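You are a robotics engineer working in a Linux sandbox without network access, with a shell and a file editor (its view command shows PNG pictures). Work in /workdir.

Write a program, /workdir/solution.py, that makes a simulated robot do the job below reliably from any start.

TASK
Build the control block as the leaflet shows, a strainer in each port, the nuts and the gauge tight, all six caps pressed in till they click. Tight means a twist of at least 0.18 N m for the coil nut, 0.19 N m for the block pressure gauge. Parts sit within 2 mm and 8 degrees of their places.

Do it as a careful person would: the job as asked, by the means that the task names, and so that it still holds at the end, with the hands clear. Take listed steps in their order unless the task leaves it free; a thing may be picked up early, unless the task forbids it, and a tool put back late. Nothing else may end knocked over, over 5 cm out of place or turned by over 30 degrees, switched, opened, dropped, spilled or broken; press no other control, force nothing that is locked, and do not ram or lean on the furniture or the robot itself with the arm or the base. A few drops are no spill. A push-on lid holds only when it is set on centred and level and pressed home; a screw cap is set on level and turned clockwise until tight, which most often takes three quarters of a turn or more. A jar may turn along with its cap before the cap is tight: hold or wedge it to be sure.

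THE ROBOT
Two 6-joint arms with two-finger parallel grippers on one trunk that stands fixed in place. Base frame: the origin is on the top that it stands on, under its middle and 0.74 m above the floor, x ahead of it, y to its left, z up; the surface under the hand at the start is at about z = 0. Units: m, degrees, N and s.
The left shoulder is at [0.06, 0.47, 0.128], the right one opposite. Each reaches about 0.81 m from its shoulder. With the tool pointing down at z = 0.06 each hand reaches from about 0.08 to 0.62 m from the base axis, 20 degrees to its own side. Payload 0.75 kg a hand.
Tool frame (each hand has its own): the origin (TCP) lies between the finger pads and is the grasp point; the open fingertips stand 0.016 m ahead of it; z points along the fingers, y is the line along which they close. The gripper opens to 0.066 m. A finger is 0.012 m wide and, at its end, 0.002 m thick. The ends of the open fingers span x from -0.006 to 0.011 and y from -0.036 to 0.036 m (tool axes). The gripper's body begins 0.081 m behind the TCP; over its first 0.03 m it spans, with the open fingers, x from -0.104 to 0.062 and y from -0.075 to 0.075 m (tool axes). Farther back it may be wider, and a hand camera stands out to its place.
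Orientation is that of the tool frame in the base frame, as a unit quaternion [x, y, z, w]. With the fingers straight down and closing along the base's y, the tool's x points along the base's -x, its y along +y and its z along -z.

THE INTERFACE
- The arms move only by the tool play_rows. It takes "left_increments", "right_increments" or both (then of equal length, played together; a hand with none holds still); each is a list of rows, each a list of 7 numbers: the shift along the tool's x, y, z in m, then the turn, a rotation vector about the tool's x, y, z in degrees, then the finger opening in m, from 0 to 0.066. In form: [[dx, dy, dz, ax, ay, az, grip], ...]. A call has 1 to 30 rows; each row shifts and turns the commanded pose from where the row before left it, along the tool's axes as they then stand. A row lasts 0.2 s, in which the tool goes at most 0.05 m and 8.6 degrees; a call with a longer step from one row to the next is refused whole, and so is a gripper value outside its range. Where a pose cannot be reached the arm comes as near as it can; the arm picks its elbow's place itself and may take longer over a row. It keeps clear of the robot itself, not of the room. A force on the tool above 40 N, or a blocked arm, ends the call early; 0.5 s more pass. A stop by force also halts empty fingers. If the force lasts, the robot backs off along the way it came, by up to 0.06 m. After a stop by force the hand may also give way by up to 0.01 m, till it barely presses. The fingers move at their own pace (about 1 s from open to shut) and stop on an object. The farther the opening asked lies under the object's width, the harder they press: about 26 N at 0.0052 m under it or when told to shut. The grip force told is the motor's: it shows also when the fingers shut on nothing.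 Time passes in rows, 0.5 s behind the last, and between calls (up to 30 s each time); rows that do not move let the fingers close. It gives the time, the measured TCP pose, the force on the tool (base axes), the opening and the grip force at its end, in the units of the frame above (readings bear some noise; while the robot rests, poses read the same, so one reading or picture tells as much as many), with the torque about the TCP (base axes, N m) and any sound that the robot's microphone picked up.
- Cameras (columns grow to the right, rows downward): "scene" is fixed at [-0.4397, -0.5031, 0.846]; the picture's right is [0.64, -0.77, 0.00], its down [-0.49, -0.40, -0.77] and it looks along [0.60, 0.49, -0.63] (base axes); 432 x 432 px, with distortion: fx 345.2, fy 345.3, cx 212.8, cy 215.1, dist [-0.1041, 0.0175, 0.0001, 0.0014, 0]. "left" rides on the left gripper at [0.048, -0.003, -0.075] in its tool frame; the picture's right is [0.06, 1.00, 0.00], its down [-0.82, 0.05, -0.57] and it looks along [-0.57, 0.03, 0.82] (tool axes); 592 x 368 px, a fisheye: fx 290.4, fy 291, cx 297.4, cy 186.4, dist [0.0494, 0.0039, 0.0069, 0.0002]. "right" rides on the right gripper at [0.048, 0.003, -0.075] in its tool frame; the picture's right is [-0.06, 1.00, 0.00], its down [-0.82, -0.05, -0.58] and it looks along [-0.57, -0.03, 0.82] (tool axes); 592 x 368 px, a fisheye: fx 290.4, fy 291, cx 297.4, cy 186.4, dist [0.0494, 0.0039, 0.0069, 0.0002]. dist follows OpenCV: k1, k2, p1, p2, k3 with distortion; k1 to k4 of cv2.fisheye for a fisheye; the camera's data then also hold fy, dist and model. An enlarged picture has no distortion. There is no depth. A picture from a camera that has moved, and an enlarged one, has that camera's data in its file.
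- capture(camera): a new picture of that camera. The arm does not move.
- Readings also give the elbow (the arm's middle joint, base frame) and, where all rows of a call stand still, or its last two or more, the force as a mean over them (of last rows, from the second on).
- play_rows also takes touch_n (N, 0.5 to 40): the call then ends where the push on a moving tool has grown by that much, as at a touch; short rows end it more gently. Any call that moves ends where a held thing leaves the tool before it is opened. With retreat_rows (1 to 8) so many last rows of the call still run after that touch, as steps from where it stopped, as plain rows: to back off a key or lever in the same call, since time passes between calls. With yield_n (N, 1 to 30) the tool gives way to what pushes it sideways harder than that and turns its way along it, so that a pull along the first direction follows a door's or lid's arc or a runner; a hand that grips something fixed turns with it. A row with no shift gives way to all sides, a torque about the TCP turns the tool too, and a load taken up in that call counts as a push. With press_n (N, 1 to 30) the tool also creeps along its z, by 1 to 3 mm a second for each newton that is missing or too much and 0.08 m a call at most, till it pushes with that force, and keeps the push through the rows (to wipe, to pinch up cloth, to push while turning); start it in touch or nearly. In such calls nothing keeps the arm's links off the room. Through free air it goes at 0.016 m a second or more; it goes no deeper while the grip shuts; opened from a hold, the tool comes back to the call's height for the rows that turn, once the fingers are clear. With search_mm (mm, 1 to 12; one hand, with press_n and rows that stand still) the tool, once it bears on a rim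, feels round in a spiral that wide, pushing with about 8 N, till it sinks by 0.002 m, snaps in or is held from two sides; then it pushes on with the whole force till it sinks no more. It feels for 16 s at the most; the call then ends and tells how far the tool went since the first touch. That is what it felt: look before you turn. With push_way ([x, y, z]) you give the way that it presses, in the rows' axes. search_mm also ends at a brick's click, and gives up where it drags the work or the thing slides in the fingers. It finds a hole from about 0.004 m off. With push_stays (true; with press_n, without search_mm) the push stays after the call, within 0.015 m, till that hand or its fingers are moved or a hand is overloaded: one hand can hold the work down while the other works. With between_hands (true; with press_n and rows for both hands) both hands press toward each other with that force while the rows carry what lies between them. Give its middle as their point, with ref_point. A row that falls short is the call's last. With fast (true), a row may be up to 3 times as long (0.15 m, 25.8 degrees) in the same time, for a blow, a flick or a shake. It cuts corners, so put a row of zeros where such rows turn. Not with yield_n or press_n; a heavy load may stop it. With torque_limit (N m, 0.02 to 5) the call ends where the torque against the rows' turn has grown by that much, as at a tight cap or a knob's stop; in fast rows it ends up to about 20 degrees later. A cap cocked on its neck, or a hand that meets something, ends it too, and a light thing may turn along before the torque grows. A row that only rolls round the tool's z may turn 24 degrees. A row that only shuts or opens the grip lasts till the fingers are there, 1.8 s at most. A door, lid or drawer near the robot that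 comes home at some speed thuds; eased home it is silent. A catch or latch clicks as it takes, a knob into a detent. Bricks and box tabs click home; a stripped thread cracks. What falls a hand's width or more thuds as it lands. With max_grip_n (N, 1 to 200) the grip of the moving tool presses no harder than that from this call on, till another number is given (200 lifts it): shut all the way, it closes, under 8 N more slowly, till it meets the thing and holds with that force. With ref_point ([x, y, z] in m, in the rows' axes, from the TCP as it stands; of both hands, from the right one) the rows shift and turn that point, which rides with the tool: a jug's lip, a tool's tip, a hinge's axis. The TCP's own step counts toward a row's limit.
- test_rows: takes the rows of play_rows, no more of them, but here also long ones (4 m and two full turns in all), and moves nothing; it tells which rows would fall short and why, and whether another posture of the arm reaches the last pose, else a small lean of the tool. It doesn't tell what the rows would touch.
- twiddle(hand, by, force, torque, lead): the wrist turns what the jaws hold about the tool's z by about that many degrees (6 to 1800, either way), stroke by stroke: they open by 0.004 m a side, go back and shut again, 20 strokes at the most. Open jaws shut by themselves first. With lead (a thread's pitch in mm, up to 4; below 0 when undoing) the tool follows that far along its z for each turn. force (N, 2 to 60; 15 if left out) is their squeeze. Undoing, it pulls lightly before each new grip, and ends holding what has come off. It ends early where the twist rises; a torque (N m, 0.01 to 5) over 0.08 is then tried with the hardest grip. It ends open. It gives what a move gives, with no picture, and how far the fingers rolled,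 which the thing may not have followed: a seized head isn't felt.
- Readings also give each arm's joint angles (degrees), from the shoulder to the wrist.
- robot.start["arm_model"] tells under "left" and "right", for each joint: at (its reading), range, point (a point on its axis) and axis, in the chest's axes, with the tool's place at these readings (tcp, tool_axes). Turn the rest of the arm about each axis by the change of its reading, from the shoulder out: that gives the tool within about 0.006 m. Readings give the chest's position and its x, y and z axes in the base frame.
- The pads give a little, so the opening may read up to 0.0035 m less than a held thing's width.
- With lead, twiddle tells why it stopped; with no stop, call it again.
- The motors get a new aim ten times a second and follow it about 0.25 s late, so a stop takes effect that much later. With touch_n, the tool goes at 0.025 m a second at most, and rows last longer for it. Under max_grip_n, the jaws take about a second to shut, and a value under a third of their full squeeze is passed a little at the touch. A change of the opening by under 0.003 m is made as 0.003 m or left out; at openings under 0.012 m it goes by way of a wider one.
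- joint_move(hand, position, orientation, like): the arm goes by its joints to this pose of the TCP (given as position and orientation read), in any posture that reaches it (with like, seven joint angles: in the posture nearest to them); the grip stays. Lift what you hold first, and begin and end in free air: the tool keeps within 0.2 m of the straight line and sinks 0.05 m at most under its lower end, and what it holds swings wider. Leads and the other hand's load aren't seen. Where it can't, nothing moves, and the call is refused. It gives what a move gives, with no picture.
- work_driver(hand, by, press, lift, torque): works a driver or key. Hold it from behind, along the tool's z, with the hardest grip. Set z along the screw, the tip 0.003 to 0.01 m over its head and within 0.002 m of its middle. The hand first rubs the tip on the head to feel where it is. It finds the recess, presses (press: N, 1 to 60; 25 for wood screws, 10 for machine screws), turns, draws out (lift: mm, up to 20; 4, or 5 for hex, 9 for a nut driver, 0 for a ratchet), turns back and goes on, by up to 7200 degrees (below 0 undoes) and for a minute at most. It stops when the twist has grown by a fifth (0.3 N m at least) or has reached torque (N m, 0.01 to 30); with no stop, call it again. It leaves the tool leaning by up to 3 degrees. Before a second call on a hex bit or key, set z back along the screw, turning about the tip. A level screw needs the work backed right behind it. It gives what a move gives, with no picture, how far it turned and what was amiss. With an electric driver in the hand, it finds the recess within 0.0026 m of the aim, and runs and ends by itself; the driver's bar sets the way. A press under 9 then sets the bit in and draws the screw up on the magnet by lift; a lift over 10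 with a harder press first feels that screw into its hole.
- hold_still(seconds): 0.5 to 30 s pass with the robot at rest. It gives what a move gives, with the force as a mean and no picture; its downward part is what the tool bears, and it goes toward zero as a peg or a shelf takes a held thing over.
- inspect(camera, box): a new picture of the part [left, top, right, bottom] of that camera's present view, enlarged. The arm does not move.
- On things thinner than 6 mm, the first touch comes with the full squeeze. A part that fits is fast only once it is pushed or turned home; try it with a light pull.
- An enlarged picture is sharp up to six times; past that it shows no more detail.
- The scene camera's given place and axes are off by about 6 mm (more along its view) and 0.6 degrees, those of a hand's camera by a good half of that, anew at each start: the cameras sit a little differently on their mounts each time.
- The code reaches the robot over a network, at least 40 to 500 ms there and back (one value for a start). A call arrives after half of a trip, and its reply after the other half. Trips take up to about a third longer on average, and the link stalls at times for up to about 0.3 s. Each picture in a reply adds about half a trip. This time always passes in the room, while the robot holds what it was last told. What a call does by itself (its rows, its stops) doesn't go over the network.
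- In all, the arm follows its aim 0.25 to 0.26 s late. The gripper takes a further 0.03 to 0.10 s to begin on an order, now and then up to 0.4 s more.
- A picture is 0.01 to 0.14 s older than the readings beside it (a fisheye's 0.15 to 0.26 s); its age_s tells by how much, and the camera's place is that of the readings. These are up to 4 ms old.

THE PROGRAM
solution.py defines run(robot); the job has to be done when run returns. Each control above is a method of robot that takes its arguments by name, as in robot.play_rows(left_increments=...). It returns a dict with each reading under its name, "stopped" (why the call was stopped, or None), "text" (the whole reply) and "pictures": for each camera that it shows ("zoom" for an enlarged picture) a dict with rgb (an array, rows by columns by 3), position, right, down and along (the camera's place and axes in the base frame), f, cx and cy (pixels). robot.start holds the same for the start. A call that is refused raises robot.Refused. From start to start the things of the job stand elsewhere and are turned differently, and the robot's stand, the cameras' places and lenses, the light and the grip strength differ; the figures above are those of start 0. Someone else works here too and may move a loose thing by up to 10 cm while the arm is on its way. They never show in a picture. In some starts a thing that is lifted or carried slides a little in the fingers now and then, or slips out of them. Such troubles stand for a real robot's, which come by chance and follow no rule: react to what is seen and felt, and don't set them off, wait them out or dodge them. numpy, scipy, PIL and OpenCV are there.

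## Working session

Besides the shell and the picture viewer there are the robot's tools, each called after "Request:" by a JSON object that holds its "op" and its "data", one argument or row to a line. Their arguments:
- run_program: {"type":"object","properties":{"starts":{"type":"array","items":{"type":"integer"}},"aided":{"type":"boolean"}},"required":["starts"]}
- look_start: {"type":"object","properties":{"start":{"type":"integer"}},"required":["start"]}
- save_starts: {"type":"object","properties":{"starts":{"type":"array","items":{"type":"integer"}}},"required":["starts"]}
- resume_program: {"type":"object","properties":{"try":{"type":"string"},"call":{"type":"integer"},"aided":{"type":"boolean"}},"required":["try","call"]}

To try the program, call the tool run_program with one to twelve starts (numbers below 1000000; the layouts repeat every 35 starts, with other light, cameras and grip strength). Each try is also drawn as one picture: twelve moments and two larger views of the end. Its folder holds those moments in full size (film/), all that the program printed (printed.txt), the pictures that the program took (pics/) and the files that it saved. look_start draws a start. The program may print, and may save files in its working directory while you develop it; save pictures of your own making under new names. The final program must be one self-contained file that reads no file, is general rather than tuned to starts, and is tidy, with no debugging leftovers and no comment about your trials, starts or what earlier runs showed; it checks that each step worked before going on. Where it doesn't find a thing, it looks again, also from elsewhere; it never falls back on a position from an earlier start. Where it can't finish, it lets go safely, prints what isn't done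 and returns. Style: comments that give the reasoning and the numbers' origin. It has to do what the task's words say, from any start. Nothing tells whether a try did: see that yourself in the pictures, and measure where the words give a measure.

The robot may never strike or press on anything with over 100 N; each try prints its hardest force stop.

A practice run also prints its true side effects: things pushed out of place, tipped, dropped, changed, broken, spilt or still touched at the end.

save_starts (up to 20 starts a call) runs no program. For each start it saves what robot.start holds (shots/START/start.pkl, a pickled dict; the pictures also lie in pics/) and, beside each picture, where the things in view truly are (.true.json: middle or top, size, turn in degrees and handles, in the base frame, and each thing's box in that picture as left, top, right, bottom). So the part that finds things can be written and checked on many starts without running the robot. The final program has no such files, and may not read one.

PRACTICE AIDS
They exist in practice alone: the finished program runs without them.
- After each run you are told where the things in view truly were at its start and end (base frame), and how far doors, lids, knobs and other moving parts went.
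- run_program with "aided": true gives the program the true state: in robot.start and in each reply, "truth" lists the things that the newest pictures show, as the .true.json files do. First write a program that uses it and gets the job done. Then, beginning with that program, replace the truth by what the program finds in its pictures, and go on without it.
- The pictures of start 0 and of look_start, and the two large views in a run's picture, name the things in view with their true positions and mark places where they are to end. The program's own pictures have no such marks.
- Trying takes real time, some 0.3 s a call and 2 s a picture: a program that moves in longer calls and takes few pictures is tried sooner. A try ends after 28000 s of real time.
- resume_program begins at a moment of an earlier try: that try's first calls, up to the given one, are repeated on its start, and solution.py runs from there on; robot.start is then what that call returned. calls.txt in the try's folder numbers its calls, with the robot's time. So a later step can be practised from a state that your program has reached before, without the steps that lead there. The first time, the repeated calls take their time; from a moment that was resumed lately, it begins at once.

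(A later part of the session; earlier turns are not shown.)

View /workdir/tmp/a.png

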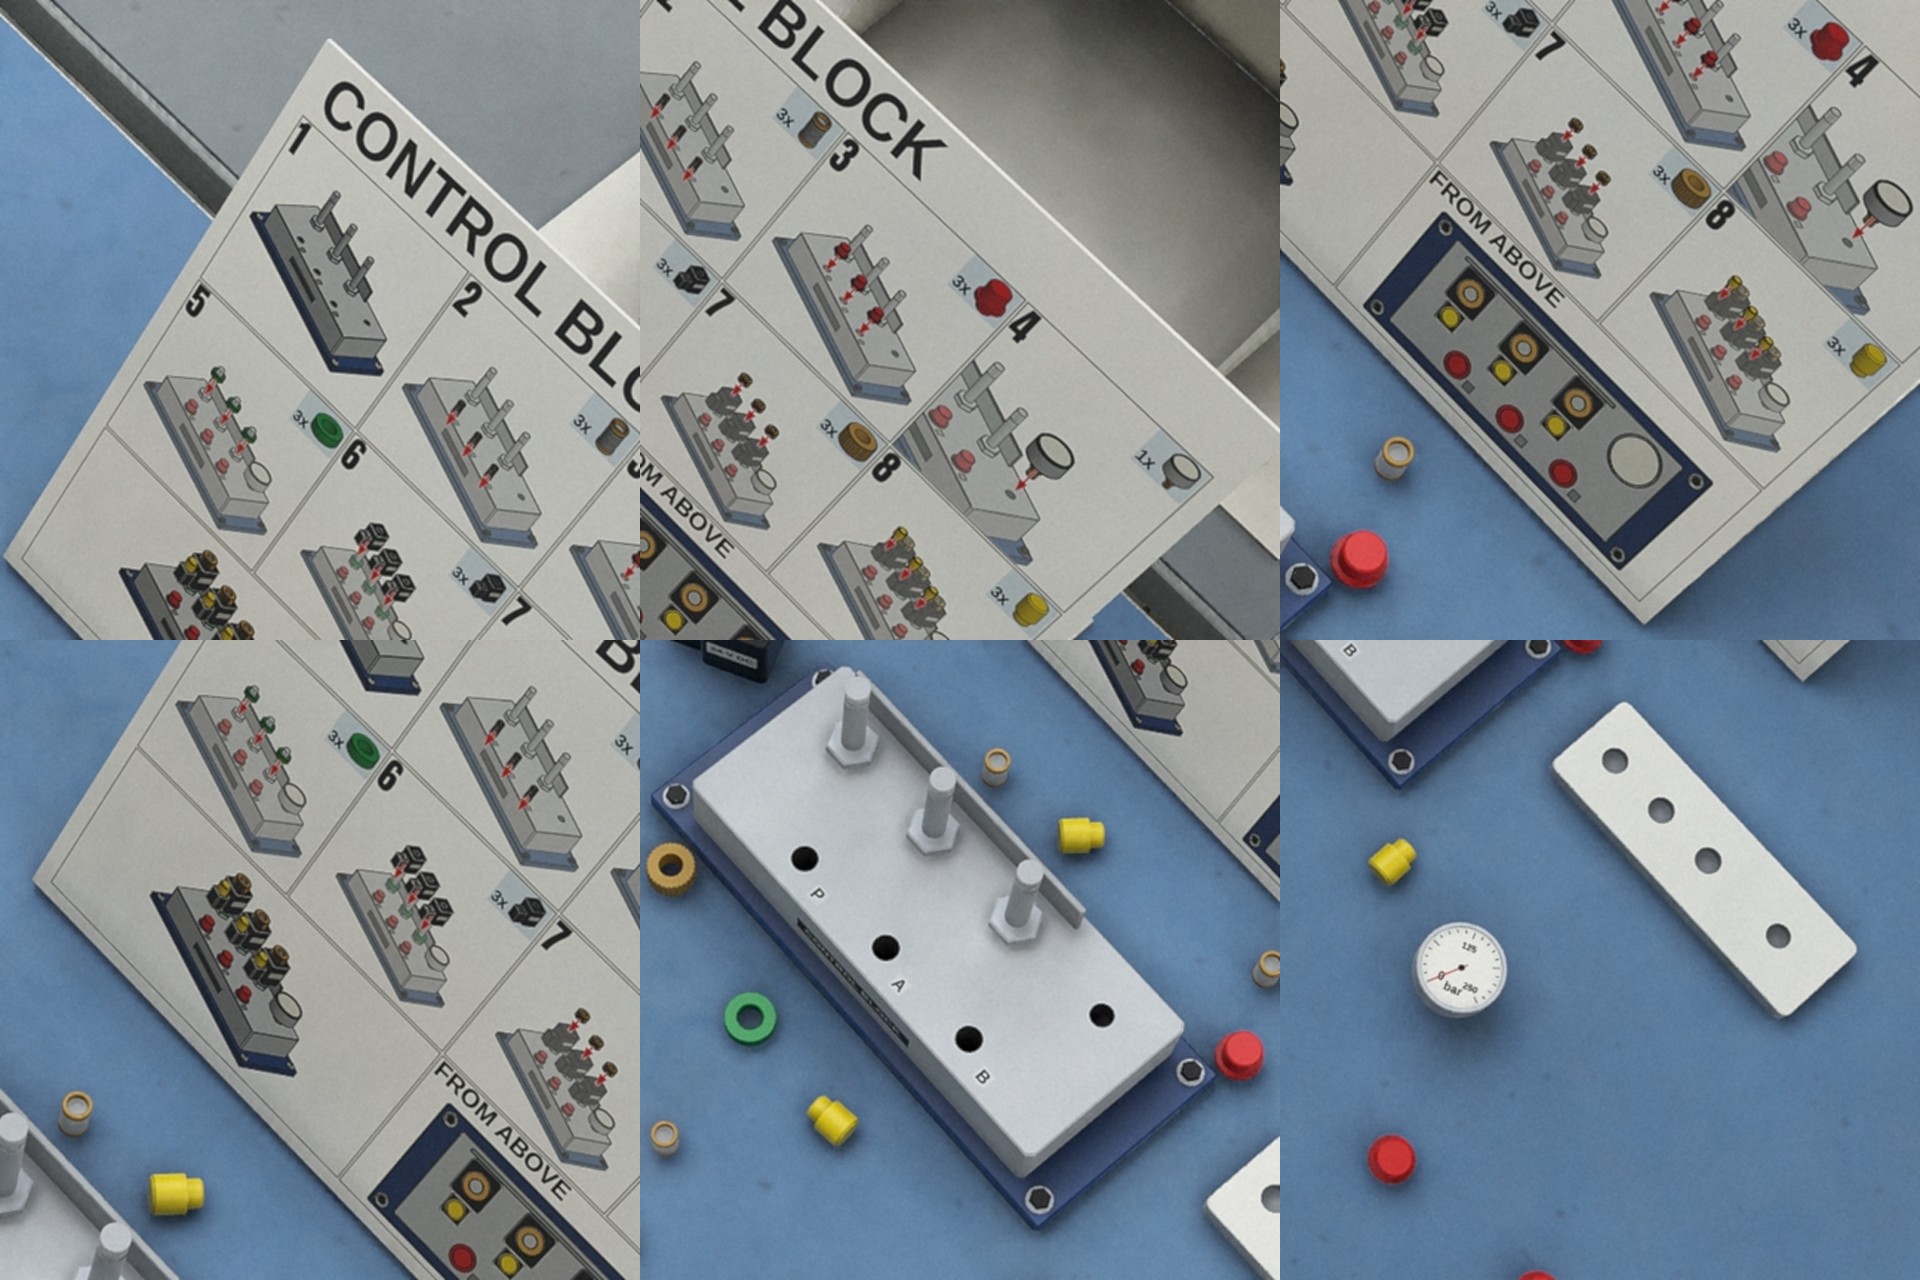

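```bash
cd /workdir; cat > geo.py <<'EOF'
import numpy as np, cv2, pickle, json
def proj(p, X):
    X=np.atleast_2d(X)-np.asarray(p['position'])
    x=X@np.asarray(p['right']); y=X@np.asarray(p['down']); z=X@np.asarray(p['along'])
    a=x/z; b=y/z
    m=p.get('model')
    if m=='radial':
        k1,k2,p1,p2,k3=p['dist']; r2=a*a+b*b
        s=1+k1*r2+k2*r2**2+k3*r2**3
        a,b=a*s+2*p1*a*b+p2*(r2+2*a*a), b*s+p1*(r2+2*b*b)+2*p2*a*b
    elif m=='fisheye':
        r=np.hypot(x,y); t=np.arctan2(r,z); k=p['dist']
        td=t*(1+k[0]*t**2+k[1]*t**4+k[2]*t**6+k[3]*t**8)
        a=x/r*td; b=y/r*td
    return np.stack([p['cx']+p['f']*a, p['cy']+p.get('fy',p['f'])*b],1)
def ortho(p, z=0.0, x0=-0.05,x1=0.6,y0=-0.65,y1=0.65,res=0.002):
    xs=np.arange(x1,x0,-res); ys=np.arange(y1,y0,-res)
    Y,X=np.meshgrid(ys,xs)
    uv=proj(p,np.stack([X.ravel(),Y.ravel(),np.full(X.size,z)],1)).reshape(*X.shape,2).astype(np.float32)
    return cv2.remap(p['rgb'],uv[...,0],uv[...,1],cv2.INTER_CUBIC)
def load(path):
    p=json.load(open(path+'.json'))
    for k in ('position','right','down','along'): p[k]=np.array(p[k])
    p['rgb']=cv2.imread(path+'.png')[...,::-1].copy()
    return p
EOF
python3 -c "
from geo import *
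ims=[]
for i in range(20):
    s=pickle.load(open(f'shots/{i}/start.pkl','rb'))
    p=s['pictures']['scene']
    im=ortho(p,res=0.0027)[...,::-1].copy()
    cv2.putText(im,str(i),(5,20),0,0.7,(0,0,255),2)
    ims.append(im)
    print(i,p['position'],p['f'],p['rgb'].shape,s['left_position'],s['right_position'],s['chest position'],s['arm_model']['left']['point'][1], s['pictures']['left']['f'])
cv2.imwrite('tmp/a.png',np.vstack([np.hstack(ims[i:i+4]) for i in range(0,20,4)]))
"

```

```text
0 [-0.4397 -0.5031  0.846 ] 345.2 (432, 432, 3) [0.3188, 0.153, 0.2668] [0.2651, -0.1162, 0.3058] [0.0001, -0.0, 0.128] [0.06, 0.47, 0.0] 290.4
1 [-0.3958  0.5992  1.1487] 521.4 (432, 432, 3) [0.2965, 0.1942, 0.3071] [0.2802, -0.064, 0.2658] [0.0, 0.0001, 0.128] [0.06, 0.47, 0.0] 290.4
2 [-0.0313 -0.2006  1.2041] 443.6 (432, 432, 3) [0.3911, 0.3704, 0.2674] [0.3004, -0.4703, 0.3239] [0.0, 0.0002, 0.1281] [0.06, 0.47, 0.0] 290.4
3 [-0.3045 -0.6964  1.1811] 504.0 (432, 432, 3) [0.3669, 0.3874, 0.268] [0.3005, -0.4694, 0.3242] [-0.0002, -0.0, 0.1279] [0.06, 0.47, 0.0] 290.4
4 [-0.3986 -0.6856  1.2427] 521.4 (432, 432, 3) [0.3121, 0.1665, 0.2669] [0.283, -0.0498, 0.2657] [0.0001, -0.0001, 0.1281] [0.06, 0.47, 0.0] 290.4
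5 [-0.1158  0.2079  1.1347] 418.0 (432, 432, 3) [0.3347, 0.344, 0.3082] [0.3002, -0.4694, 0.3241] [0.0001, 0.0001, 0.128] [0.06, 0.47, 0.0] 290.4
6 [-0.3226 -0.7452  1.0919] 521.4 (432, 432, 3) [0.3047, 0.1804, 0.2671] [0.2827, -0.0516, 0.2654] [-0.0001, 0.0002, 0.128] [0.06, 0.47, 0.0] 290.4
7 [-0.3769  0.7677  1.6019] 521.4 (432, 432, 3) [0.3289, 0.1307, 0.2663] [0.3361, -0.105, 0.2659] [0.0, 0.0002, 0.128] [0.06, 0.47, 0.0] 290.4
8 [-0.6866  1.2214  1.0526] 521.4 (432, 432, 3) [0.2938, 0.1976, 0.2673] [0.2853, -0.0354, 0.2654] [0.0001, -0.0001, 0.1279] [0.06, 0.47, 0.0] 290.4
9 [-0.1869 -0.4601  0.9694] 403.1 (432, 432, 3) [0.2908, 0.2031, 0.3143] [0.3395, -0.0927, 0.2656] [0.0001, -0.0001, 0.1282] [0.06, 0.47, 0.0] 290.4
10 [-0.5726 -0.7084  1.5873] 521.4 (432, 432, 3) [0.302, 0.1837, 0.2675] [0.338, -0.0998, 0.2655] [-0.0001, 0.0, 0.1279] [0.06, 0.47, 0.0] 290.4
11 [-0.483  -0.7709  0.9169] 521.4 (432, 432, 3) [0.3069, 0.2854, 0.2943] [0.2843, -0.0438, 0.2656] [0.0001, 0.0, 0.1281] [0.06, 0.47, 0.0] 290.4
12 [-0.2346 -0.6688  1.2516] 494.7 (432, 432, 3) [0.3232, 0.1435, 0.2664] [0.3286, -0.1276, 0.2663] [0.0, 0.0002, 0.1279] [0.06, 0.47, 0.0] 290.4
13 [-0.3874  0.6563  1.2404] 521.4 (432, 432, 3) [0.3277, 0.1321, 0.2664] [0.3112, -0.1668, 0.267] [0.0001, 0.0002, 0.128] [0.06, 0.47, 0.0] 290.4
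14 [-0.1669 -0.9481  1.0517] 485.0 (432, 432, 3) [0.2817, 0.3102, 0.3475] [0.2848, -0.0398, 0.2651] [-0.0002, 0.0, 0.1281] [0.06, 0.47, 0.0] 290.4
15 [-0.3518 -0.6197  1.2772] 460.8 (432, 432, 3) [0.3667, 0.3401, 0.2672] [0.2858, -0.0303, 0.2656] [0.0001, -0.0002, 0.1279] [0.06, 0.47, 0.0] 290.4
16 [-0.3373 -1.2705  1.2374] 521.4 (432, 432, 3) [0.321, 0.148, 0.2661] [0.3192, -0.1499, 0.2662] [0.0001, -0.0, 0.1279] [0.06, 0.47, 0.0] 290.4
17 [-0.1449 -0.5416  0.9272] 414.9 (432, 432, 3) [0.2867, 0.3055, 0.3286] [0.3004, -0.4694, 0.324] [0.0001, -0.0, 0.128] [0.06, 0.47, 0.0] 290.4
18 [-0.2269 -0.5723  0.9447] 420.6 (432, 432, 3) [0.2927, 0.3392, 0.2685] [0.3003, -0.4696, 0.324] [0.0, 0.0, 0.128] [0.06, 0.47, 0.0] 290.4
19 [-0.3375 -0.5754  1.3154] 469.3 (432, 432, 3) [0.3196, 0.1511, 0.2662] [0.2807, -0.0622, 0.2656] [-0.0002, 0.0, 0.1279] [0.06, 0.47, 0.0] 290.4
```

View /workdir/tmp/a.png

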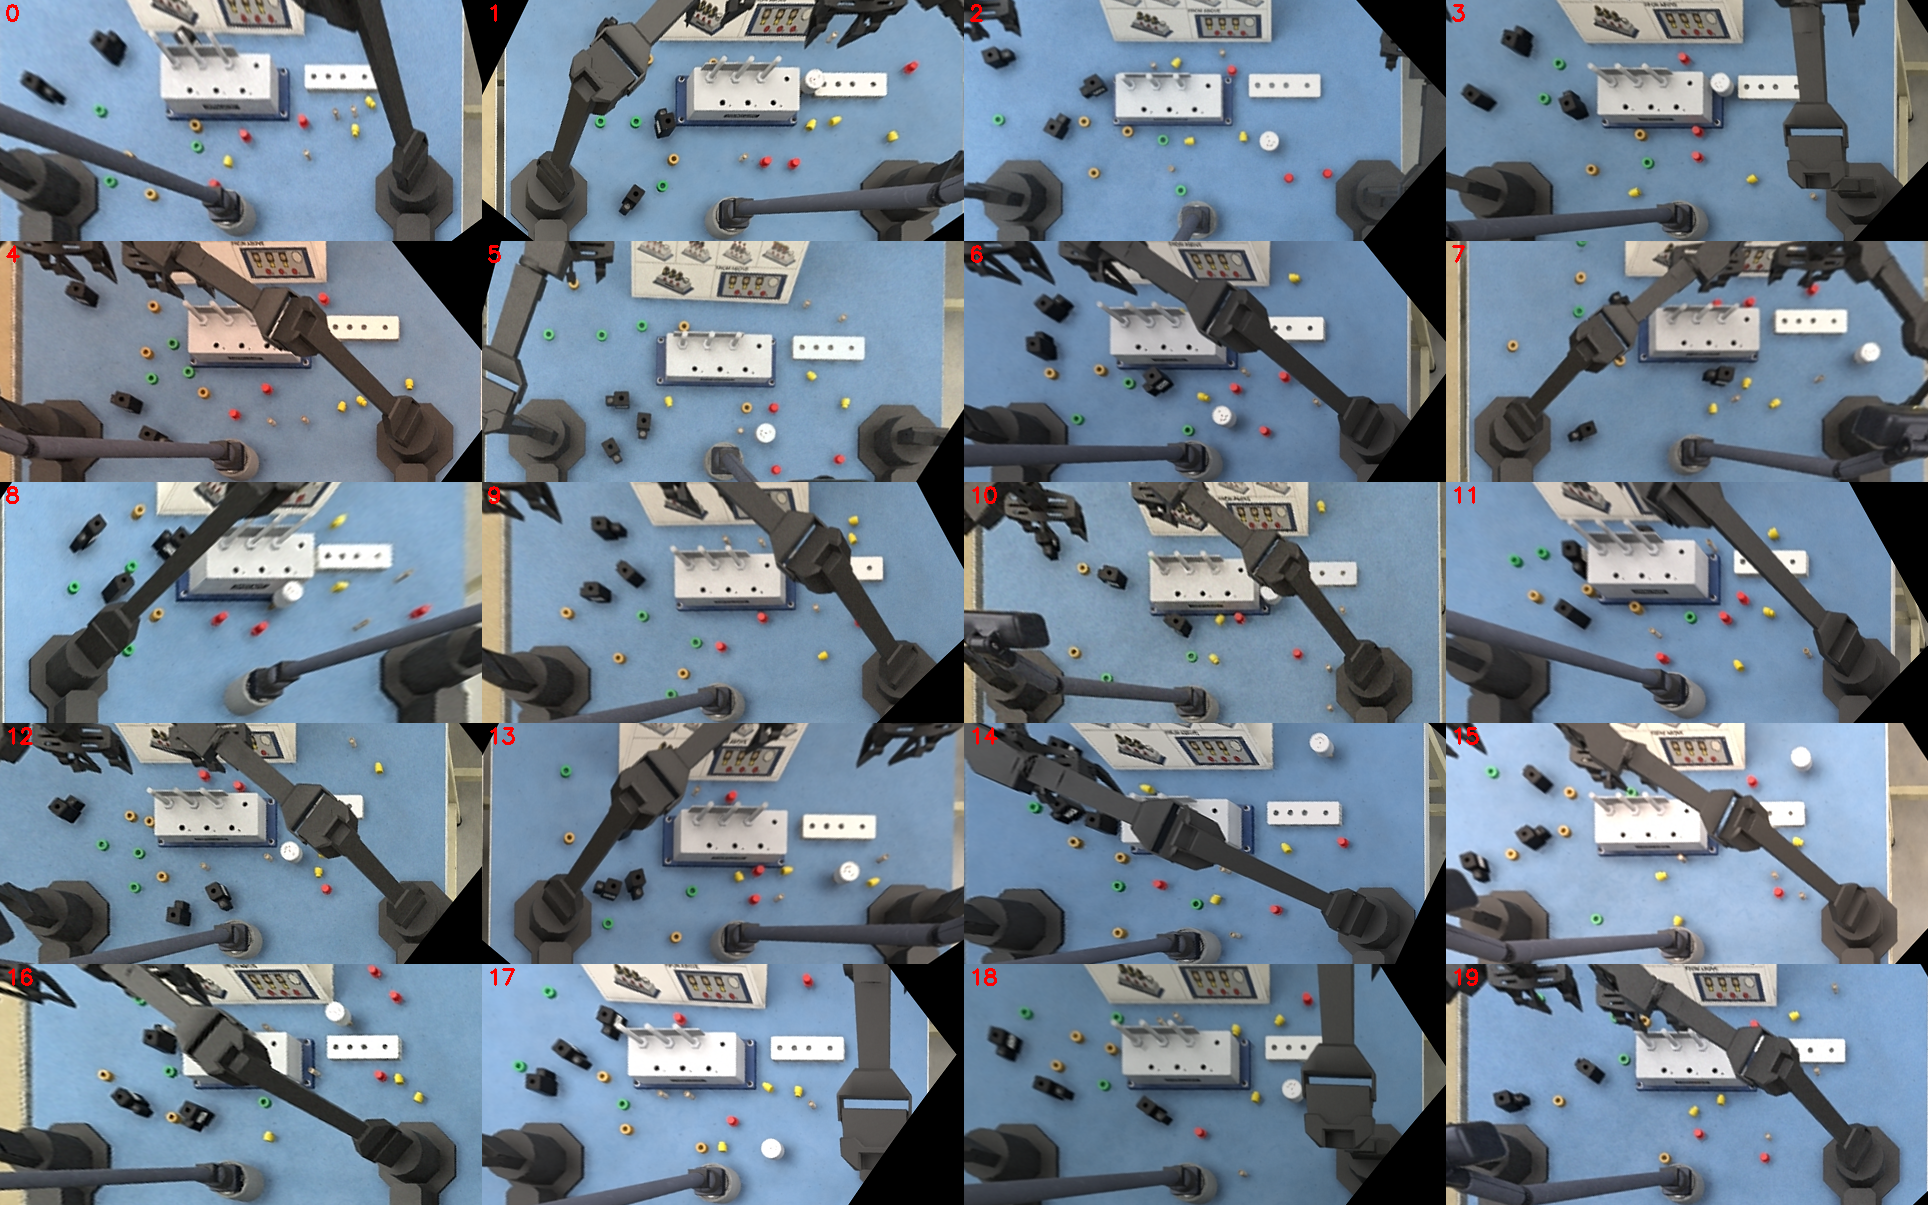

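```bash
cd /workdir; cat > solution.py <<'EOF'
import numpy as np, cv2, os, sys, time
from scipy.spatial.transform import Rotation as Rot
np.set_printoptions(precision=4,suppress=True,linewidth=200)
def run(robot):
    print(os.getcwd(), sys.version, os.path.exists('/workdir/geo.py'), os.cpu_count())
    s=robot.start
    P=np.array(s['right_position']); R=Rot.from_quat(s['right_orientation'])
    def show(tag,r):
        p=np.array(r['right_position']); Q=Rot.from_quat(r['right_orientation'])
        print(tag,'t',r['time_s'],'p',p,'err mm',(p-P)*1000,'rot',np.degrees((Q*R.inv()).as_rotvec()).round(2),'F',r['right_wrist_force'],'j',r['right_joint angles'],r['stopped'])
    def rows(d,n=1,a=(0,0,0),g=0.066,**k):
        nonlocal P,R
        rr=[]
        for i in range(n):
            dl=R.inv().apply(np.array(d)/n)
            rr.append([*dl,*(np.array(a)/n),g])
            P=P+np.array(d)/n; R=R*Rot.from_rotvec(np.radians(a)/n)
        t=time.time()
        r=robot.play_rows(right_increments=rr,**k)
        show(f'{d} {a} ({time.time()-t:.1f}s)',r)
        return r
    r=rows((0,0,0)); print(r['text']); print(r.keys(), r['pictures'].keys())
    for i in range(2): rows((0,0,0))
    rows((0,0.1,0),4); rows((0,0,0))
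    rows((0,0.1,-0.1),4); rows((0,0,0))
    rows((0,0.1,-0.05),4); rows((0,0,0))
    for i in range(6): rows((0.001,0,0))
    for i in range(8): rows((-0.001,0,0))
    for i in range(6): rows((0,0.001,0))
    for i in range(8): rows((0,-0.001,0))
    for i in range(6): rows((0,0,0.001))
    for i in range(8): rows((0,0,-0.001))
    r=robot.capture(camera='right'); print(r['text'])
    r=robot.inspect(camera='right',box=[200,0,400,184]); print(r['text'],r['pictures']['zoom']['rgb'].shape,r['pictures']['zoom']['f'])
    r=robot.inspect(camera='right',box=[0,0,592,368]); print(r['text'],r['pictures']['zoom']['rgb'].shape,r['pictures']['zoom']['f'])
    r=robot.test_rows(right_increments=[[0,0.1,0,0,0,0,0.066],[0,0.1,0,0,0,0,0.066],[0,0.1,0,0,0,0,0.066]]); print(r)
    r=robot.hold_still(seconds=0.5); print(r['text'])
EOF
```

```text
(no output)
```

Request:
{"op": "run_program", "data": {
  "starts": [2]
}}

```text
start 2: the program ran to its end; ended at 50 s after 56 calls; force stops 0; side effects: none; picture: runs/003_start2/film.png
truly, at the start (base frame, m): coil spacer middle [0.081, 0.049, 0.005], turned 117.0 degrees; valve coil middle [0.352, 0.28, 0.022], turned -152.0 degrees; port strainer middle [0.413, 0.119, 0.011], turned -99.0 degrees; coil spacer middle [0.216, 0.096, 0.005], turned 148.0 degrees; valve coil middle [0.252, 0.368, 0.022], turned 60.0 degrees; port strainer middle [0.138, 0.073, 0.011], turned 159.0 degrees; coil spacer middle [0.27, 0.535, 0.005], turned 59.0 degrees; valve coil middle [0.433, 0.523, 0.022], turned 19.0 degrees; port strainer middle [0.447, -0.064, 0.011], turned -7.0 degrees; coil nut middle [0.238, 0.189, 0.007], turned -116.0 degrees; terminal cap middle [0.422, 0.059, 0.01], turned -38.0 degrees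; block port cap middle [0.401, -0.089, 0.012], turned -136.0 degrees; coil nut middle [0.264, 0.305, 0.007], turned 172.0 degrees; terminal cap middle [0.225, -0.119, 0.01], turned 1.0 degrees; block port cap middle [0.113, -0.241, 0.012], turned -104.0 degrees; coil nut middle [0.127, 0.279, 0.007], turned 157.0 degrees
truly, at the end (base frame, m): coil spacer middle [0.081, 0.049, 0.005], turned 117.0 degrees; valve coil middle [0.352, 0.28, 0.022], turned -152.0 degrees; port strainer middle [0.413, 0.119, 0.011], turned -99.0 degrees; coil spacer middle [0.216, 0.096, 0.005], turned 148.0 degrees; valve coil middle [0.252, 0.368, 0.022], turned 60.0 degrees; port strainer middle [0.138, 0.073, 0.011], turned 159.0 degrees; coil spacer middle [0.27, 0.535, 0.005], turned 59.0 degrees; valve coil middle [0.433, 0.523, 0.022], turned 19.0 degrees; port strainer middle [0.447, -0.064, 0.011], turned -7.0 degrees; coil nut middle [0.238, 0.189, 0.007], turned -116.0 degrees; terminal cap middle [0.422, 0.059, 0.01], turned -38.0 degrees; block port cap middle [0.401, -0.089, 0.012], turned -136.0 degrees; coil nut middle [0.264, 0.305, 0.007], turned 172.0 degrees; terminal cap middle [0.225, -0.119, 0.01], turned 1.0 degrees; block port cap middle [0.113, -0.241, 0.012], turned -104.0 degrees; coil nut middle [0.127, 0.279, 0.007], turned 157.0 degrees
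7  0.1696] err mm [-1.2 -0.4 -8.3] rot [-1.6   0.57  0.13] F [3.1, 4.9, -0.6] j [51.3, 6.3, 0.0, 93.4, 0.2, 82.5, 51.0] None
(0, 0, -0.001) (0, 0, 0) (0.6s) t 43.0 p [ 0.2976 -0.1722  0.1696] err mm [-0.8  0.1 -7.3] rot [-1.37  0.46  0.13] F [4.4, 5.4, 0.4] j [51.3, 6.3, 0.0, 93.4, 0.2, 82.3, 51.0] None
(0, 0, -0.001) (0, 0, 0) (0.5s) t 43.9 p [ 0.298  -0.1719  0.1696] err mm [-0.4  0.4 -6.3] rot [-1.26  0.34  0.12] F [3.0, 4.9, 0.8] j [51.3, 6.3, 0.0, 93.4, 0.2, 82.2, 51.0] None
(0, 0, -0.001) (0, 0, 0) (0.9s) t 44.9 p [ 0.2984 -0.1714  0.1696] err mm [ 0.   0.9 -5.3] rot [-1.15  0.23  0.12] F [5.4, 7.8, 1.7] j [51.3, 6.3, 0.0, 93.4, 0.2, 81.9, 51.0] None
(0, 0, -0.001) (0, 0, 0) (0.5s) t 45.8 p [ 0.2986 -0.1713  0.1689] err mm [ 0.2  1.  -5. ] rot [-1.15  0.23  0.12] F [5.2, 8.5, 2.0] j [51.3, 6.3, 0.0, 93.6, 0.2, 81.7, 51.0] None
(0, 0, -0.001) (0, 0, 0) (0.5s) t 46.7 p [ 0.2985 -0.1714  0.1683] err mm [ 0.1  0.9 -4.6] rot [-1.03  0.23  0.12] F [5.5, 8.2, 2.4] j [51.3, 6.2, 0.0, 93.7, 0.2, 81.5, 51.0] None
(0, 0, -0.001) (0, 0, 0) (0.5s) t 47.6 p [ 0.2984 -0.1713  0.1675] err mm [ 0.   1.  -4.4] rot [-1.03  0.11  0.12] F [5.9, 7.0, 3.0] j [51.3, 6.2, 0.0, 93.8, 0.2, 81.4, 51.0] None
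taken
2.51 times; it has an f, cx and cy of its own (592, 592, 3) 730.1
0.59 times; it has an f, cx and cy of its own (592, 592, 3) 171.9
{'stopped': None, 'text': 'right hand would fall short: row 3 (row 3: the arm is stretched; short by 0.101 m and 0.0 degrees; no clear posture reaches the last pose from here)', 'right hand would fall short': 'row 3 (row 3: the arm is stretched; short by 0.101 m and 0.0 degrees; no clear posture reaches the last pose from here)', 'pictures': {}}
time_s: 49.8
left_position: [0.3909, 0.3704, 0.267]
left_orientation: [0.0, 1.0, 0.004, -0.01]
left_wrist_force: [0.8, -0.3, -0.1]
left_mean force: [-0.07, -0.09, 0.17]
left_wrist_torque: [-0.05, 0.0, 0.03]
left_gripper_width: 0.0661
left_gripper_force: 0.0
left_joint angles: [16.8, -1.4, 0.0, 84.2, -0.1, 98.4, 16.7]
left_elbow: [0.11, 0.4551, 0.429]
right_position: [0.2983, -0.1716, 0.1673]
right_orientation: [-0.001, 1.0, -0.009, -0.009]
right_wrist_force: [4.7, 7.2, 1.3]
right_mean force: [4.78, 6.97, 2.15]
right_wrist_torque: [-0.11, 0.04, -0.04]
right_gripper_width: 0.0661
right_gripper_force: 0.1
right_joint angles: [51.3, 6.2, 0.0, 93.9, 0.2, 81.4, 51.0]
right_elbow: [0.117, -0.399, 0.4199]
chest position: [0.0, 0.0002, 0.1281]
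chest axes: [[1.0, 0.0, 0.0], [0.0, 1.0, 0.0], [0.0, 0.0, 1.0]]
```

```bash
cd /workdir; cat runs/003_start2/printed.txt | cut -c1-420; ls runs/003_start2/pics | wc -l
```

```text
/workdir/runs/003_start2 3.13.15 (main, Aug  5 2026, 12:25:43) [GCC 15.3.0] True 2
(0, 0, 0) (0, 0, 0) (0.5s) t 0.8 p [ 0.3003 -0.4703  0.324 ] err mm [-0.1  0.   0.1] rot [-0.    0.11  0.  ] F [-1.4, 0.2, -2.2] j [-0.1, -19.1, 0.0, 91.1, 0.0, 109.0, -0.2] None
time_s: 0.8
left_position: [0.3911, 0.3704, 0.2674]
left_orientation: [0.0, 1.0, 0.004, -0.01]
left_wrist_force: [1.3, 0.3, 0.3]
left_mean force: [1.01, -0.07, 1.07]
left_wrist_torque: [-0.07, 0.04, 0.03]
left_gripper_width: 0.0661
left_gripper_force: 0.1
left_joint angles: [16.8, -1.3, 0.0, 84.1, -0.1, 98.5, 16.7]
left_elbow: [0.11, 0.4551, 0.429]
right_position: [0.3003, -0.4703, 0.324]
right_orientation: [-0.001, 1.0, 0.0, -0.009]
right_wrist_force: [-1.4, 0.2, -2.2]
right_mean force: [-1.55, -0.17, -1.8]
right_wrist_torque: [-0.06, -0.1, -0.01]
right_gripper_width: 0.0661
right_gripper_force: 0.0
right_joint angles: [-0.1, -19.1, 0.0, 91.1, 0.0, 109.0, -0.2]
right_elbow: [0.018, -0.47, 0.431]
right joints allow a turn about the tool's z of: [170.0, -170.0]
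chest position: [0.0, 0.0002, 0.1281]
chest axes: [[1.0, 0.0, 0.0], [0.0, 1.0, 0.0], [0.0, 0.0, 1.0]]
dict_keys(['stopped', 'text', 'time_s', 'left_position', 'left_orientation', 'left_wrist_force', 'left_mean force', 'left_wrist_torque', 'left_gripper_width', 'left_gripper_force', 'left_joint angles', 'left_elbow', 'right_position', 'right_orientation', 'right_wrist_force', 'right_mean force', 'right_wrist_torque', 'right_gripper_width', 'right_gripper_force', 'right_joint angles', 'right_elbow', "right joints allow
(0, 0, 0) (0, 0, 0) (0.5s) t 1.7 p [ 0.3003 -0.4703  0.324 ] err mm [-0.1  0.   0.1] rot [-0.    0.11  0.  ] F [-1.3, 0.8, -1.3] j [-0.1, -19.1, 0.0, 91.0, 0.0, 109.0, -0.3] None
(0, 0, 0) (0, 0, 0) (0.5s) t 2.6 p [ 0.3003 -0.4703  0.324 ] err mm [-0.1  0.   0.1] rot [-0.    0.11  0.  ] F [-2.2, 1.1, -2.4] j [-0.1, -19.1, 0.0, 91.0, 0.0, 109.0, -0.3] None
(0, 0.1, 0) (0, 0, 0) (0.9s) t 4.1 p [ 0.3    -0.3723  0.3224] err mm [-0.4 -2.  -1.5] rot [-0.46  0.46  0.12] F [-5.2, -3.1, -5.9] j [22.1, -15.4, 0.0, 88.1, 0.1, 108.7, 21.9] None
(0, 0, 0) (0, 0, 0) (0.5s) t 5.0 p [ 0.3004 -0.372   0.3225] err mm [ 0.  -1.7 -1.4] rot [-0.46  0.34  0.  ] F [-5.4, -4.2, -6.3] j [22.1, -15.3, 0.0, 88.0, 0.1, 108.7, 22.0] None
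(0, 0.1, -0.1) (0, 0, 0) (0.9s) t 6.5 p [ 0.3026 -0.2731  0.2279] err mm [ 2.2 -2.8  4. ] rot [-0.23 -0.46  0.12] F [1.4, 0.0, 4.1] j [39.0, -8.5, 0.0, 99.6, 0.1, 89.4, 38.8] None
(0, 0, 0) (0, 0, 0) (0.8s) t 7.3 p [ 0.3031 -0.2725  0.227 ] err mm [ 2.7 -2.2  3.1] rot [-0.23 -0.46  0.  ] F [1.1, -0.7, 3.3] j [39.0, -8.4, 0.0, 99.7, 0.1, 89.2, 38.8] None
(0, 0.1, -0.05) (0, 0, 0) (1.0s) t 8.8 p [ 0.3005 -0.1764  0.1718] err mm [ 0.1 -6.1 -2.1] rot [-1.15  0.23  0.12] F [-4.4, -8.6, -3.5] j [50.6, 5.8, 0.0, 93.7, 0.2, 82.2, 50.3] None
(0, 0, 0) (0, 0, 0) (0.5s) t 9.7 p [ 0.3008 -0.176   0.1717] err mm [ 0.4 -5.7 -2.2] rot [-1.15  0.23  0.01] F [-5.3, -8.0, -3.1] j [50.6, 5.8, 0.0, 93.6, 0.2, 82.1, 50.4] None
(0.001, 0, 0) (0, 0, 0) (0.6s) t 10.7 p [ 0.301  -0.1758  0.1719] err mm [-0.4 -5.5 -2. ] rot [-1.15  0.11  0.01] F [-5.2, -7.4, -1.8] j [50.6, 5.8, 0.0, 93.6, 0.2, 82.1, 50.4] None
(0.001, 0, 0) (0, 0, 0) (0.5s) t 11.6 p [ 0.3017 -0.1746  0.1704] err mm [-0.7 -4.3 -3.5] rot [-1.15  0.23  0.01] F [-5.1, -8.5, -2.6] j [50.6, 6.1, 0.0, 93.5, 0.2, 82.0, 50.4] None
(0.001, 0, 0) (0, 0, 0) (0.9s) t 12.5 p [ 0.3027 -0.1736  0.1708] err mm [-0.7 -3.3 -3.1] rot [-1.03  0.11  0.12] F [-6.5, -6.8, -3.8] j [50.6, 6.3, 0.0, 93.2, 0.2, 82.0, 50.4] None
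(0.001, 0, 0) (0, 0, 0) (0.5s) t 13.4 p [ 0.3029 -0.1733  0.1703] err mm [-1.5 -3.  -3.6] rot [-1.03  0.11  0.01] F [-7.1, -7.5, -2.8] j [50.6, 6.4, 0.0, 93.1, 0.2, 82.0, 50.4] None
(0.001, 0, 0) (0, 0, 0) (0.6s) t 14.2 p [ 0.3033 -0.1729  0.1707] err mm [-2.1 -2.6 -3.2] rot [-1.03  0.11  0.01] F [-7.9, -7.3, -4.3] j [50.6, 6.5, 0.0, 92.9, 0.2, 82.0, 50.4] None
(0.001, 0, 0) (0, 0, 0) (0.6s) t 15.2 p [ 0.3038 -0.1724  0.1702] err mm [-2.6 -2.1 -3.7] rot [-1.03  0.11  0.01] F [-8.6, -7.2, -4.4] j [50.6, 6.6, 0.0, 92.8, 0.2, 82.0, 50.4] None
(-0.001, 0, 0) (0, 0, 0) (0.5s) t 16.1 p [ 0.3041 -0.1721  0.1704] err mm [-1.3 -1.8 -3.5] rot [-1.03  0.11  0.01] F [-4.7, -4.3, -1.8] j [50.6, 6.7, 0.0, 92.8, 0.2, 82.0, 50.4] None
(-0.001, 0, 0) (0, 0, 0) (0.5s) t 17.0 p [ 0.3042 -0.172   0.1704] err mm [-0.2 -1.7 -3.5] rot [-1.03  0.11  0.01] F [-2.3, -2.3, 0.3] j [50.6, 6.7, 0.0, 92.7, 0.2, 82.0, 50.4] None
(-0.001, 0, 0) (0, 0, 0) (0.8s) t 17.9 p [ 0.3043 -0.1718  0.1704] err mm [ 0.9 -1.5 -3.5] rot [-0.92  0.11  0.01] F [0.9, 1.4, 0.6] j [50.6, 6.7, 0.0, 92.7, 0.2, 82.0, 50.4] None
(-0.001, 0, 0) (0, 0, 0) (0.6s) t 18.7 p [ 0.3044 -0.1717  0.1704] err mm [ 2.  -1.4 -3.5] rot [-0.92 -0.    0.01] F [2.0, 1.7, 2.4] j [50.6, 6.7, 0.0, 92.7, 0.2, 81.9, 50.4] None
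(-0.001, 0, 0) (0, 0, 0) (0.8s) t 19.6 p [ 0.3043 -0.1717  0.1703] err mm [ 2.9 -1.4 -3.6] rot [-0.92 -0.    0.01] F [0.8, 1.3, 1.5] j [50.6, 6.7, 0.0, 92.7, 0.2, 81.9, 50.4] None
(-0.001, 0, 0) (0, 0, 0) (0.5s) t 20.6 p [ 0.3038 -0.1715  0.1703] err mm [ 3.4 -1.2 -3.6] rot [-0.92 -0.    0.01] F [5.4, 3.2, 1.6] j [50.7, 6.7, 0.0, 92.8, 0.2, 81.9, 50.5] None
(-0.001, 0, 0) (0, 0, 0) (0.6s) t 21.4 p [ 0.3035 -0.1714  0.1703] err mm [ 4.1 -1.1 -3.6] rot [-0.92 -0.    0.01] F [4.3, 4.0, 2.4] j [50.7, 6.7, 0.0, 92.8, 0.2, 81.9, 50.6] None
(-0.001, 0, 0) (0, 0, 0) (0.6s) t 22.4 p [ 0.302  -0.1712  0.1699] err mm [ 3.6 -0.9 -4. ] rot [-1.03  0.11  0.01] F [6.9, 5.6, 2.9] j [50.9, 6.6, 0.0, 92.9, 0.2, 81.9, 50.8] None
(0, 0.001, 0) (0, 0, 0) (0.8s) t 23.3 p [ 0.3018 -0.1713  0.1699] err mm [ 3.4 -2.  -4. ] rot [-1.03  0.11  0.01] F [6.4, 6.2, 3.0] j [50.9, 6.6, 0.0, 92.9, 0.2, 81.9, 50.8] None
(0, 0.001, 0) (0, 0, 0) (0.6s) t 24.2 p [ 0.3017 -0.1712  0.1698] err mm [ 3.3 -2.9 -4.1] rot [-1.03  0.11  0.01] F [3.4, 3.1, 1.7] j [51.0, 6.6, 0.0, 93.0, 0.2, 81.9, 50.8] None
(0, 0.001, 0) (0, 0, 0) (0.6s) t 25.1 p [ 0.3006 -0.1703  0.1694] err mm [ 2.2 -3.  -4.5] rot [-1.15  0.23  0.01] F [-1.0, -1.7, -2.1] j [51.1, 6.6, 0.0, 93.0, 0.2, 81.9, 51.0] None
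(0, 0.001, 0) (0, 0, 0) (0.6s) t 26.0 p [ 0.3006 -0.1703  0.1695] err mm [ 2.2 -4.  -4.4] rot [-1.15  0.23  0.01] F [-1.3, -2.9, -2.4] j [51.2, 6.6, 0.0, 93.0, 0.2, 81.9, 51.0] None
(0, 0.001, 0) (0, 0, 0) (0.6s) t 27.0 p [ 0.2996 -0.1693  0.1696] err mm [ 1.2 -4.  -4.3] rot [-1.03  0.11  0.01] F [-1.6, -4.0, -0.4] j [51.3, 6.6, 0.0, 92.9, 0.2, 81.9, 51.2] None
(0, 0.001, 0) (0, 0, 0) (0.5s) t 27.9 p [ 0.2996 -0.1691  0.1696] err mm [ 1.2 -4.8 -4.3] rot [-1.03  0.11  0.01] F [-5.0, -7.4, -4.4] j [51.4, 6.6, 0.0, 92.9, 0.2, 81.9, 51.2] None
(0, -0.001, 0) (0, 0, 0) (0.8s) t 28.8 p [ 0.2996 -0.169   0.1697] err mm [ 1.2 -3.7 -4.2] rot [-1.03  0.11  0.01] F [-2.1, -3.7, -0.5] j [51.4, 6.6, 0.0, 92.9, 0.2, 81.9, 51.2] None
(0, -0.001, 0) (0, 0, 0) (0.5s) t 29.7 p [ 0.2996 -0.1689  0.1698] err mm [ 1.2 -2.6 -4.1] rot [-1.03  0.11  0.01] F [0.8, -0.5, -0.6] j [51.4, 6.6, 0.0, 92.9, 0.2, 81.9, 51.2] None
(0, -0.001, 0) (0, 0, 0) (0.5s) t 30.6 p [ 0.2996 -0.1689  0.1698] err mm [ 1.2 -1.6 -4.1] rot [-1.03  0.11  0.01] F [3.3, 4.0, 1.7] j [51.4, 6.6, 0.0, 92.9, 0.2, 81.9, 51.2] None
(0, -0.001, 0) (0, 0, 0) (0.6s) t 31.4 p [ 0.2995 -0.1689  0.1698] err mm [ 1.1 -0.6 -4.1] rot [-1.03  0.11  0.01] F [2.5, 2.5, 0.3] j [51.4, 6.6, 0.0, 92.9, 0.2, 81.9, 51.2] None
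(0, -0.001, 0) (0, 0, 0) (0.5s) t 32.3 p [ 0.2996 -0.1689  0.1697] err mm [ 1.2  0.4 -4.2] rot [-1.03  0.11  0.01] F [4.3, 6.9, 2.5] j [51.4, 6.6, 0.0, 92.9, 0.2, 81.9, 51.2] None
(0, -0.001, 0) (0, 0, 0) (0.5s) t 33.2 p [ 0.2991 -0.1696  0.1685] err mm [ 0.7  0.7 -5.4] rot [-1.15  0.23  0.01] F [5.5, 9.2, 2.1] j [51.4, 6.6, 0.0, 93.2, 0.2, 81.8, 51.2] None
(0, -0.001, 0) (0, 0, 0) (0.8s) t 34.1 p [ 0.2985 -0.1704  0.1674] err mm [ 0.1  0.9 -6.5] rot [-1.26  0.34  0.01] F [6.1, 9.1, 2.2] j [51.4, 6.6, 0.0, 93.4, 0.2, 81.7, 51.2] None
(0, -0.001, 0) (0, 0, 0) (0.6s) t 35.0 p [ 0.2985 -0.1705  0.1674] err mm [ 0.1  1.8 -6.5] rot [-1.26  0.34  0.12] F [6.9, 8.7, 2.3] j [51.4, 6.6, 0.0, 93.5, 0.2, 81.7, 51.1] None
(0, 0, 0.001) (0, 0, 0) (0.6s) t 35.9 p [ 0.2984 -0.1709  0.1675] err mm [ 0.   1.4 -7.4] rot [-1.26  0.34  0.12] F [4.2, 5.9, -1.0] j [51.4, 6.6, 0.0, 93.5, 0.2, 81.8, 51.1] None
(0, 0, 0.001) (0, 0, 0) (0.5s) t 36.8 p [ 0.2983 -0.1711  0.1676] err mm [-0.1  1.2 -8.3] rot [-1.26  0.34  0.12] F [3.2, 5.4, -1.6] j [51.4, 6.5, 0.0, 93.5, 0.2, 81.9, 51.1] None
(0, 0, 0.001) (0, 0, 0) (0.6s) t 37.7 p [ 0.2977 -0.172   0.1678] err mm [-0.7  0.3 -9.1] rot [-1.49  0.46  0.13] F [3.1, 5.4, -2.5] j [51.3, 6.5, 0.0, 93.5, 0.2, 82.1, 51.1] None
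(0, 0, 0.001) (0, 0, 0) (0.6s) t 38.6 p [ 0.2972 -0.1724  0.1687] err mm [-1.2 -0.1 -9.2] rot [-1.6   0.57  0.13] F [1.6, 5.0, -3.2] j [51.3, 6.4, 0.0, 93.5, 0.2, 82.4, 51.1] None
(0, 0, 0.001) (0, 0, 0) (0.8s) t 39.5 p [ 0.2969 -0.1729  0.1689] err mm [ -1.5  -0.6 -10. ] rot [-1.72  0.69  0.13] F [0.3, 0.4, -3.6] j [51.3, 6.4, 0.0, 93.5, 0.2, 82.5, 51.1] None
(0, 0, 0.001) (0, 0, 0) (0.5s) t 40.4 p [ 0.2964 -0.1735  0.169 ] err mm [ -2.   -1.2 -10.9] rot [-1.83  0.8   0.13] F [-1.7, 0.2, -5.2] j [51.3, 6.3, 0.0, 93.4, 0.2, 82.7, 51.1] None
(0, 0, -0.001) (0, 0, 0) (0.6s) t 41.3 p [ 0.2965 -0.1734  0.1693] err mm [-1.9 -1.1 -9.6] rot [-1.83  0.8   0.13] F [-1.1, 0.6, -3.7] j [51.3, 6.3, 0.0, 93.4, 0.2, 82.7, 51.1] None
(0, 0, -0.001) (0, 0, 0) (0.6s) t 42.1 p [ 0.2972 -0.1727  0.1696] err mm [-1.2 -0.4 -8.3] rot [-1.6   0.57  0.13] F [3.1, 4.9, -0.6] j [51.3, 6.3, 0.0, 93.4, 0.2, 82.5, 51.0] None
(0, 0, -0.001) (0, 0, 0) (0.6s) t 43.0 p [ 0.2976 -0.1722  0.1696] err mm [-0.8  0.1 -7.3] rot [-1.37  0.46  0.13] F [4.4, 5.4, 0.4] j [51.3, 6.3, 0.0, 93.4, 0.2, 82.3, 51.0] None
(0, 0, -0.001) (0, 0, 0) (0.5s) t 43.9 p [ 0.298  -0.1719  0.1696] err mm [-0.4  0.4 -6.3] rot [-1.26  0.34  0.12] F [3.0, 4.9, 0.8] j [51.3, 6.3, 0.0, 93.4, 0.2, 82.2, 51.0] None
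(0, 0, -0.001) (0, 0, 0) (0.9s) t 44.9 p [ 0.2984 -0.1714  0.1696] err mm [ 0.   0.9 -5.3] rot [-1.15  0.23  0.12] F [5.4, 7.8, 1.7] j [51.3, 6.3, 0.0, 93.4, 0.2, 81.9, 51.0] None
(0, 0, -0.001) (0, 0, 0) (0.5s) t 45.8 p [ 0.2986 -0.1713  0.1689] err mm [ 0.2  1.  -5. ] rot [-1.15  0.23  0.12] F [5.2, 8.5, 2.0] j [51.3, 6.3, 0.0, 93.6, 0.2, 81.7, 51.0] None
(0, 0, -0.001) (0, 0, 0) (0.5s) t 46.7 p [ 0.2985 -0.1714  0.1683] err mm [ 0.1  0.9 -4.6] rot [-1.03  0.23  0.12] F [5.5, 8.2, 2.4] j [51.3, 6.2, 0.0, 93.7, 0.2, 81.5, 51.0] None
(0, 0, -0.001) (0, 0, 0) (0.5s) t 47.6 p [ 0.2984 -0.1713  0.1675] err mm [ 0.   1.  -4.4] rot [-1.03  0.11  0.12] F [5.9, 7.0, 3.0] j [51.3, 6.2, 0.0, 93.8, 0.2, 81.4, 51.0] None
taken
2.51 times; it has an f, cx and cy of its own (592, 592, 3) 730.1
0.59 times; it has an f, cx and cy of its own (592, 592, 3) 171.9
{'stopped': None, 'text': 'right hand would fall short: row 3 (row 3: the arm is stretched; short by 0.101 m and 0.0 degrees; no clear posture reaches the last pose from here)', 'right hand would fall short': 'row 3 (row 3: the arm is stretched; short by 0.101 m and 0.0 degrees; no clear posture reaches the last pose from here)', 'pictures': {}}
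time_s: 49.8
left_position: [0.3909, 0.3704, 0.267]
left_orientation: [0.0, 1.0, 0.004, -0.01]
left_wrist_force: [0.8, -0.3, -0.1]
left_mean force: [-0.07, -0.09, 0.17]
left_wrist_torque: [-0.05, 0.0, 0.03]
left_gripper_width: 0.0661
left_gripper_force: 0.0
left_joint angles: [16.8, -1.4, 0.0, 84.2, -0.1, 98.4, 16.7]
left_elbow: [0.11, 0.4551, 0.429]
right_position: [0.2983, -0.1716, 0.1673]
right_orientation: [-0.001, 1.0, -0.009, -0.009]
right_wrist_force: [4.7, 7.2, 1.3]
right_mean force: [4.78, 6.97, 2.15]
right_wrist_torque: [-0.11, 0.04, -0.04]
right_gripper_width: 0.0661
right_gripper_force: 0.1
right_joint angles: [51.3, 6.2, 0.0, 93.9, 0.2, 81.4, 51.0]
right_elbow: [0.117, -0.399, 0.4199]
chest position: [0.0, 0.0002, 0.1281]
chest axes: [[1.0, 0.0, 0.0], [0.0, 1.0, 0.0], [0.0, 0.0, 1.0]]
12
```

```bash
cd /workdir; ls runs/003_start2/pics; python3 -c "
import cv2, numpy as np,glob
fs=sorted(glob.glob('runs/003_start2/pics/*.png'))[3:]
ims=[cv2.imread(f) for f in fs]
ims=[cv2.copyMakeBorder(i,0,592-i.shape[0],0,0,0) for i in ims]
cv2.imwrite('tmp/a.png',np.hstack(ims))
"; cat runs/003_start2/pics/05[2-4]*.json

```

```text
000_left.json
000_left.png
000_right.json
000_right.png
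000_scene.json
000_scene.png
060_right.json
060_right.png
061_zoom.json
061_zoom.png
062_zoom.json
062_zoom.pngcat: 'runs/003_start2/pics/05[2-4]*.json': No such file or directory
```

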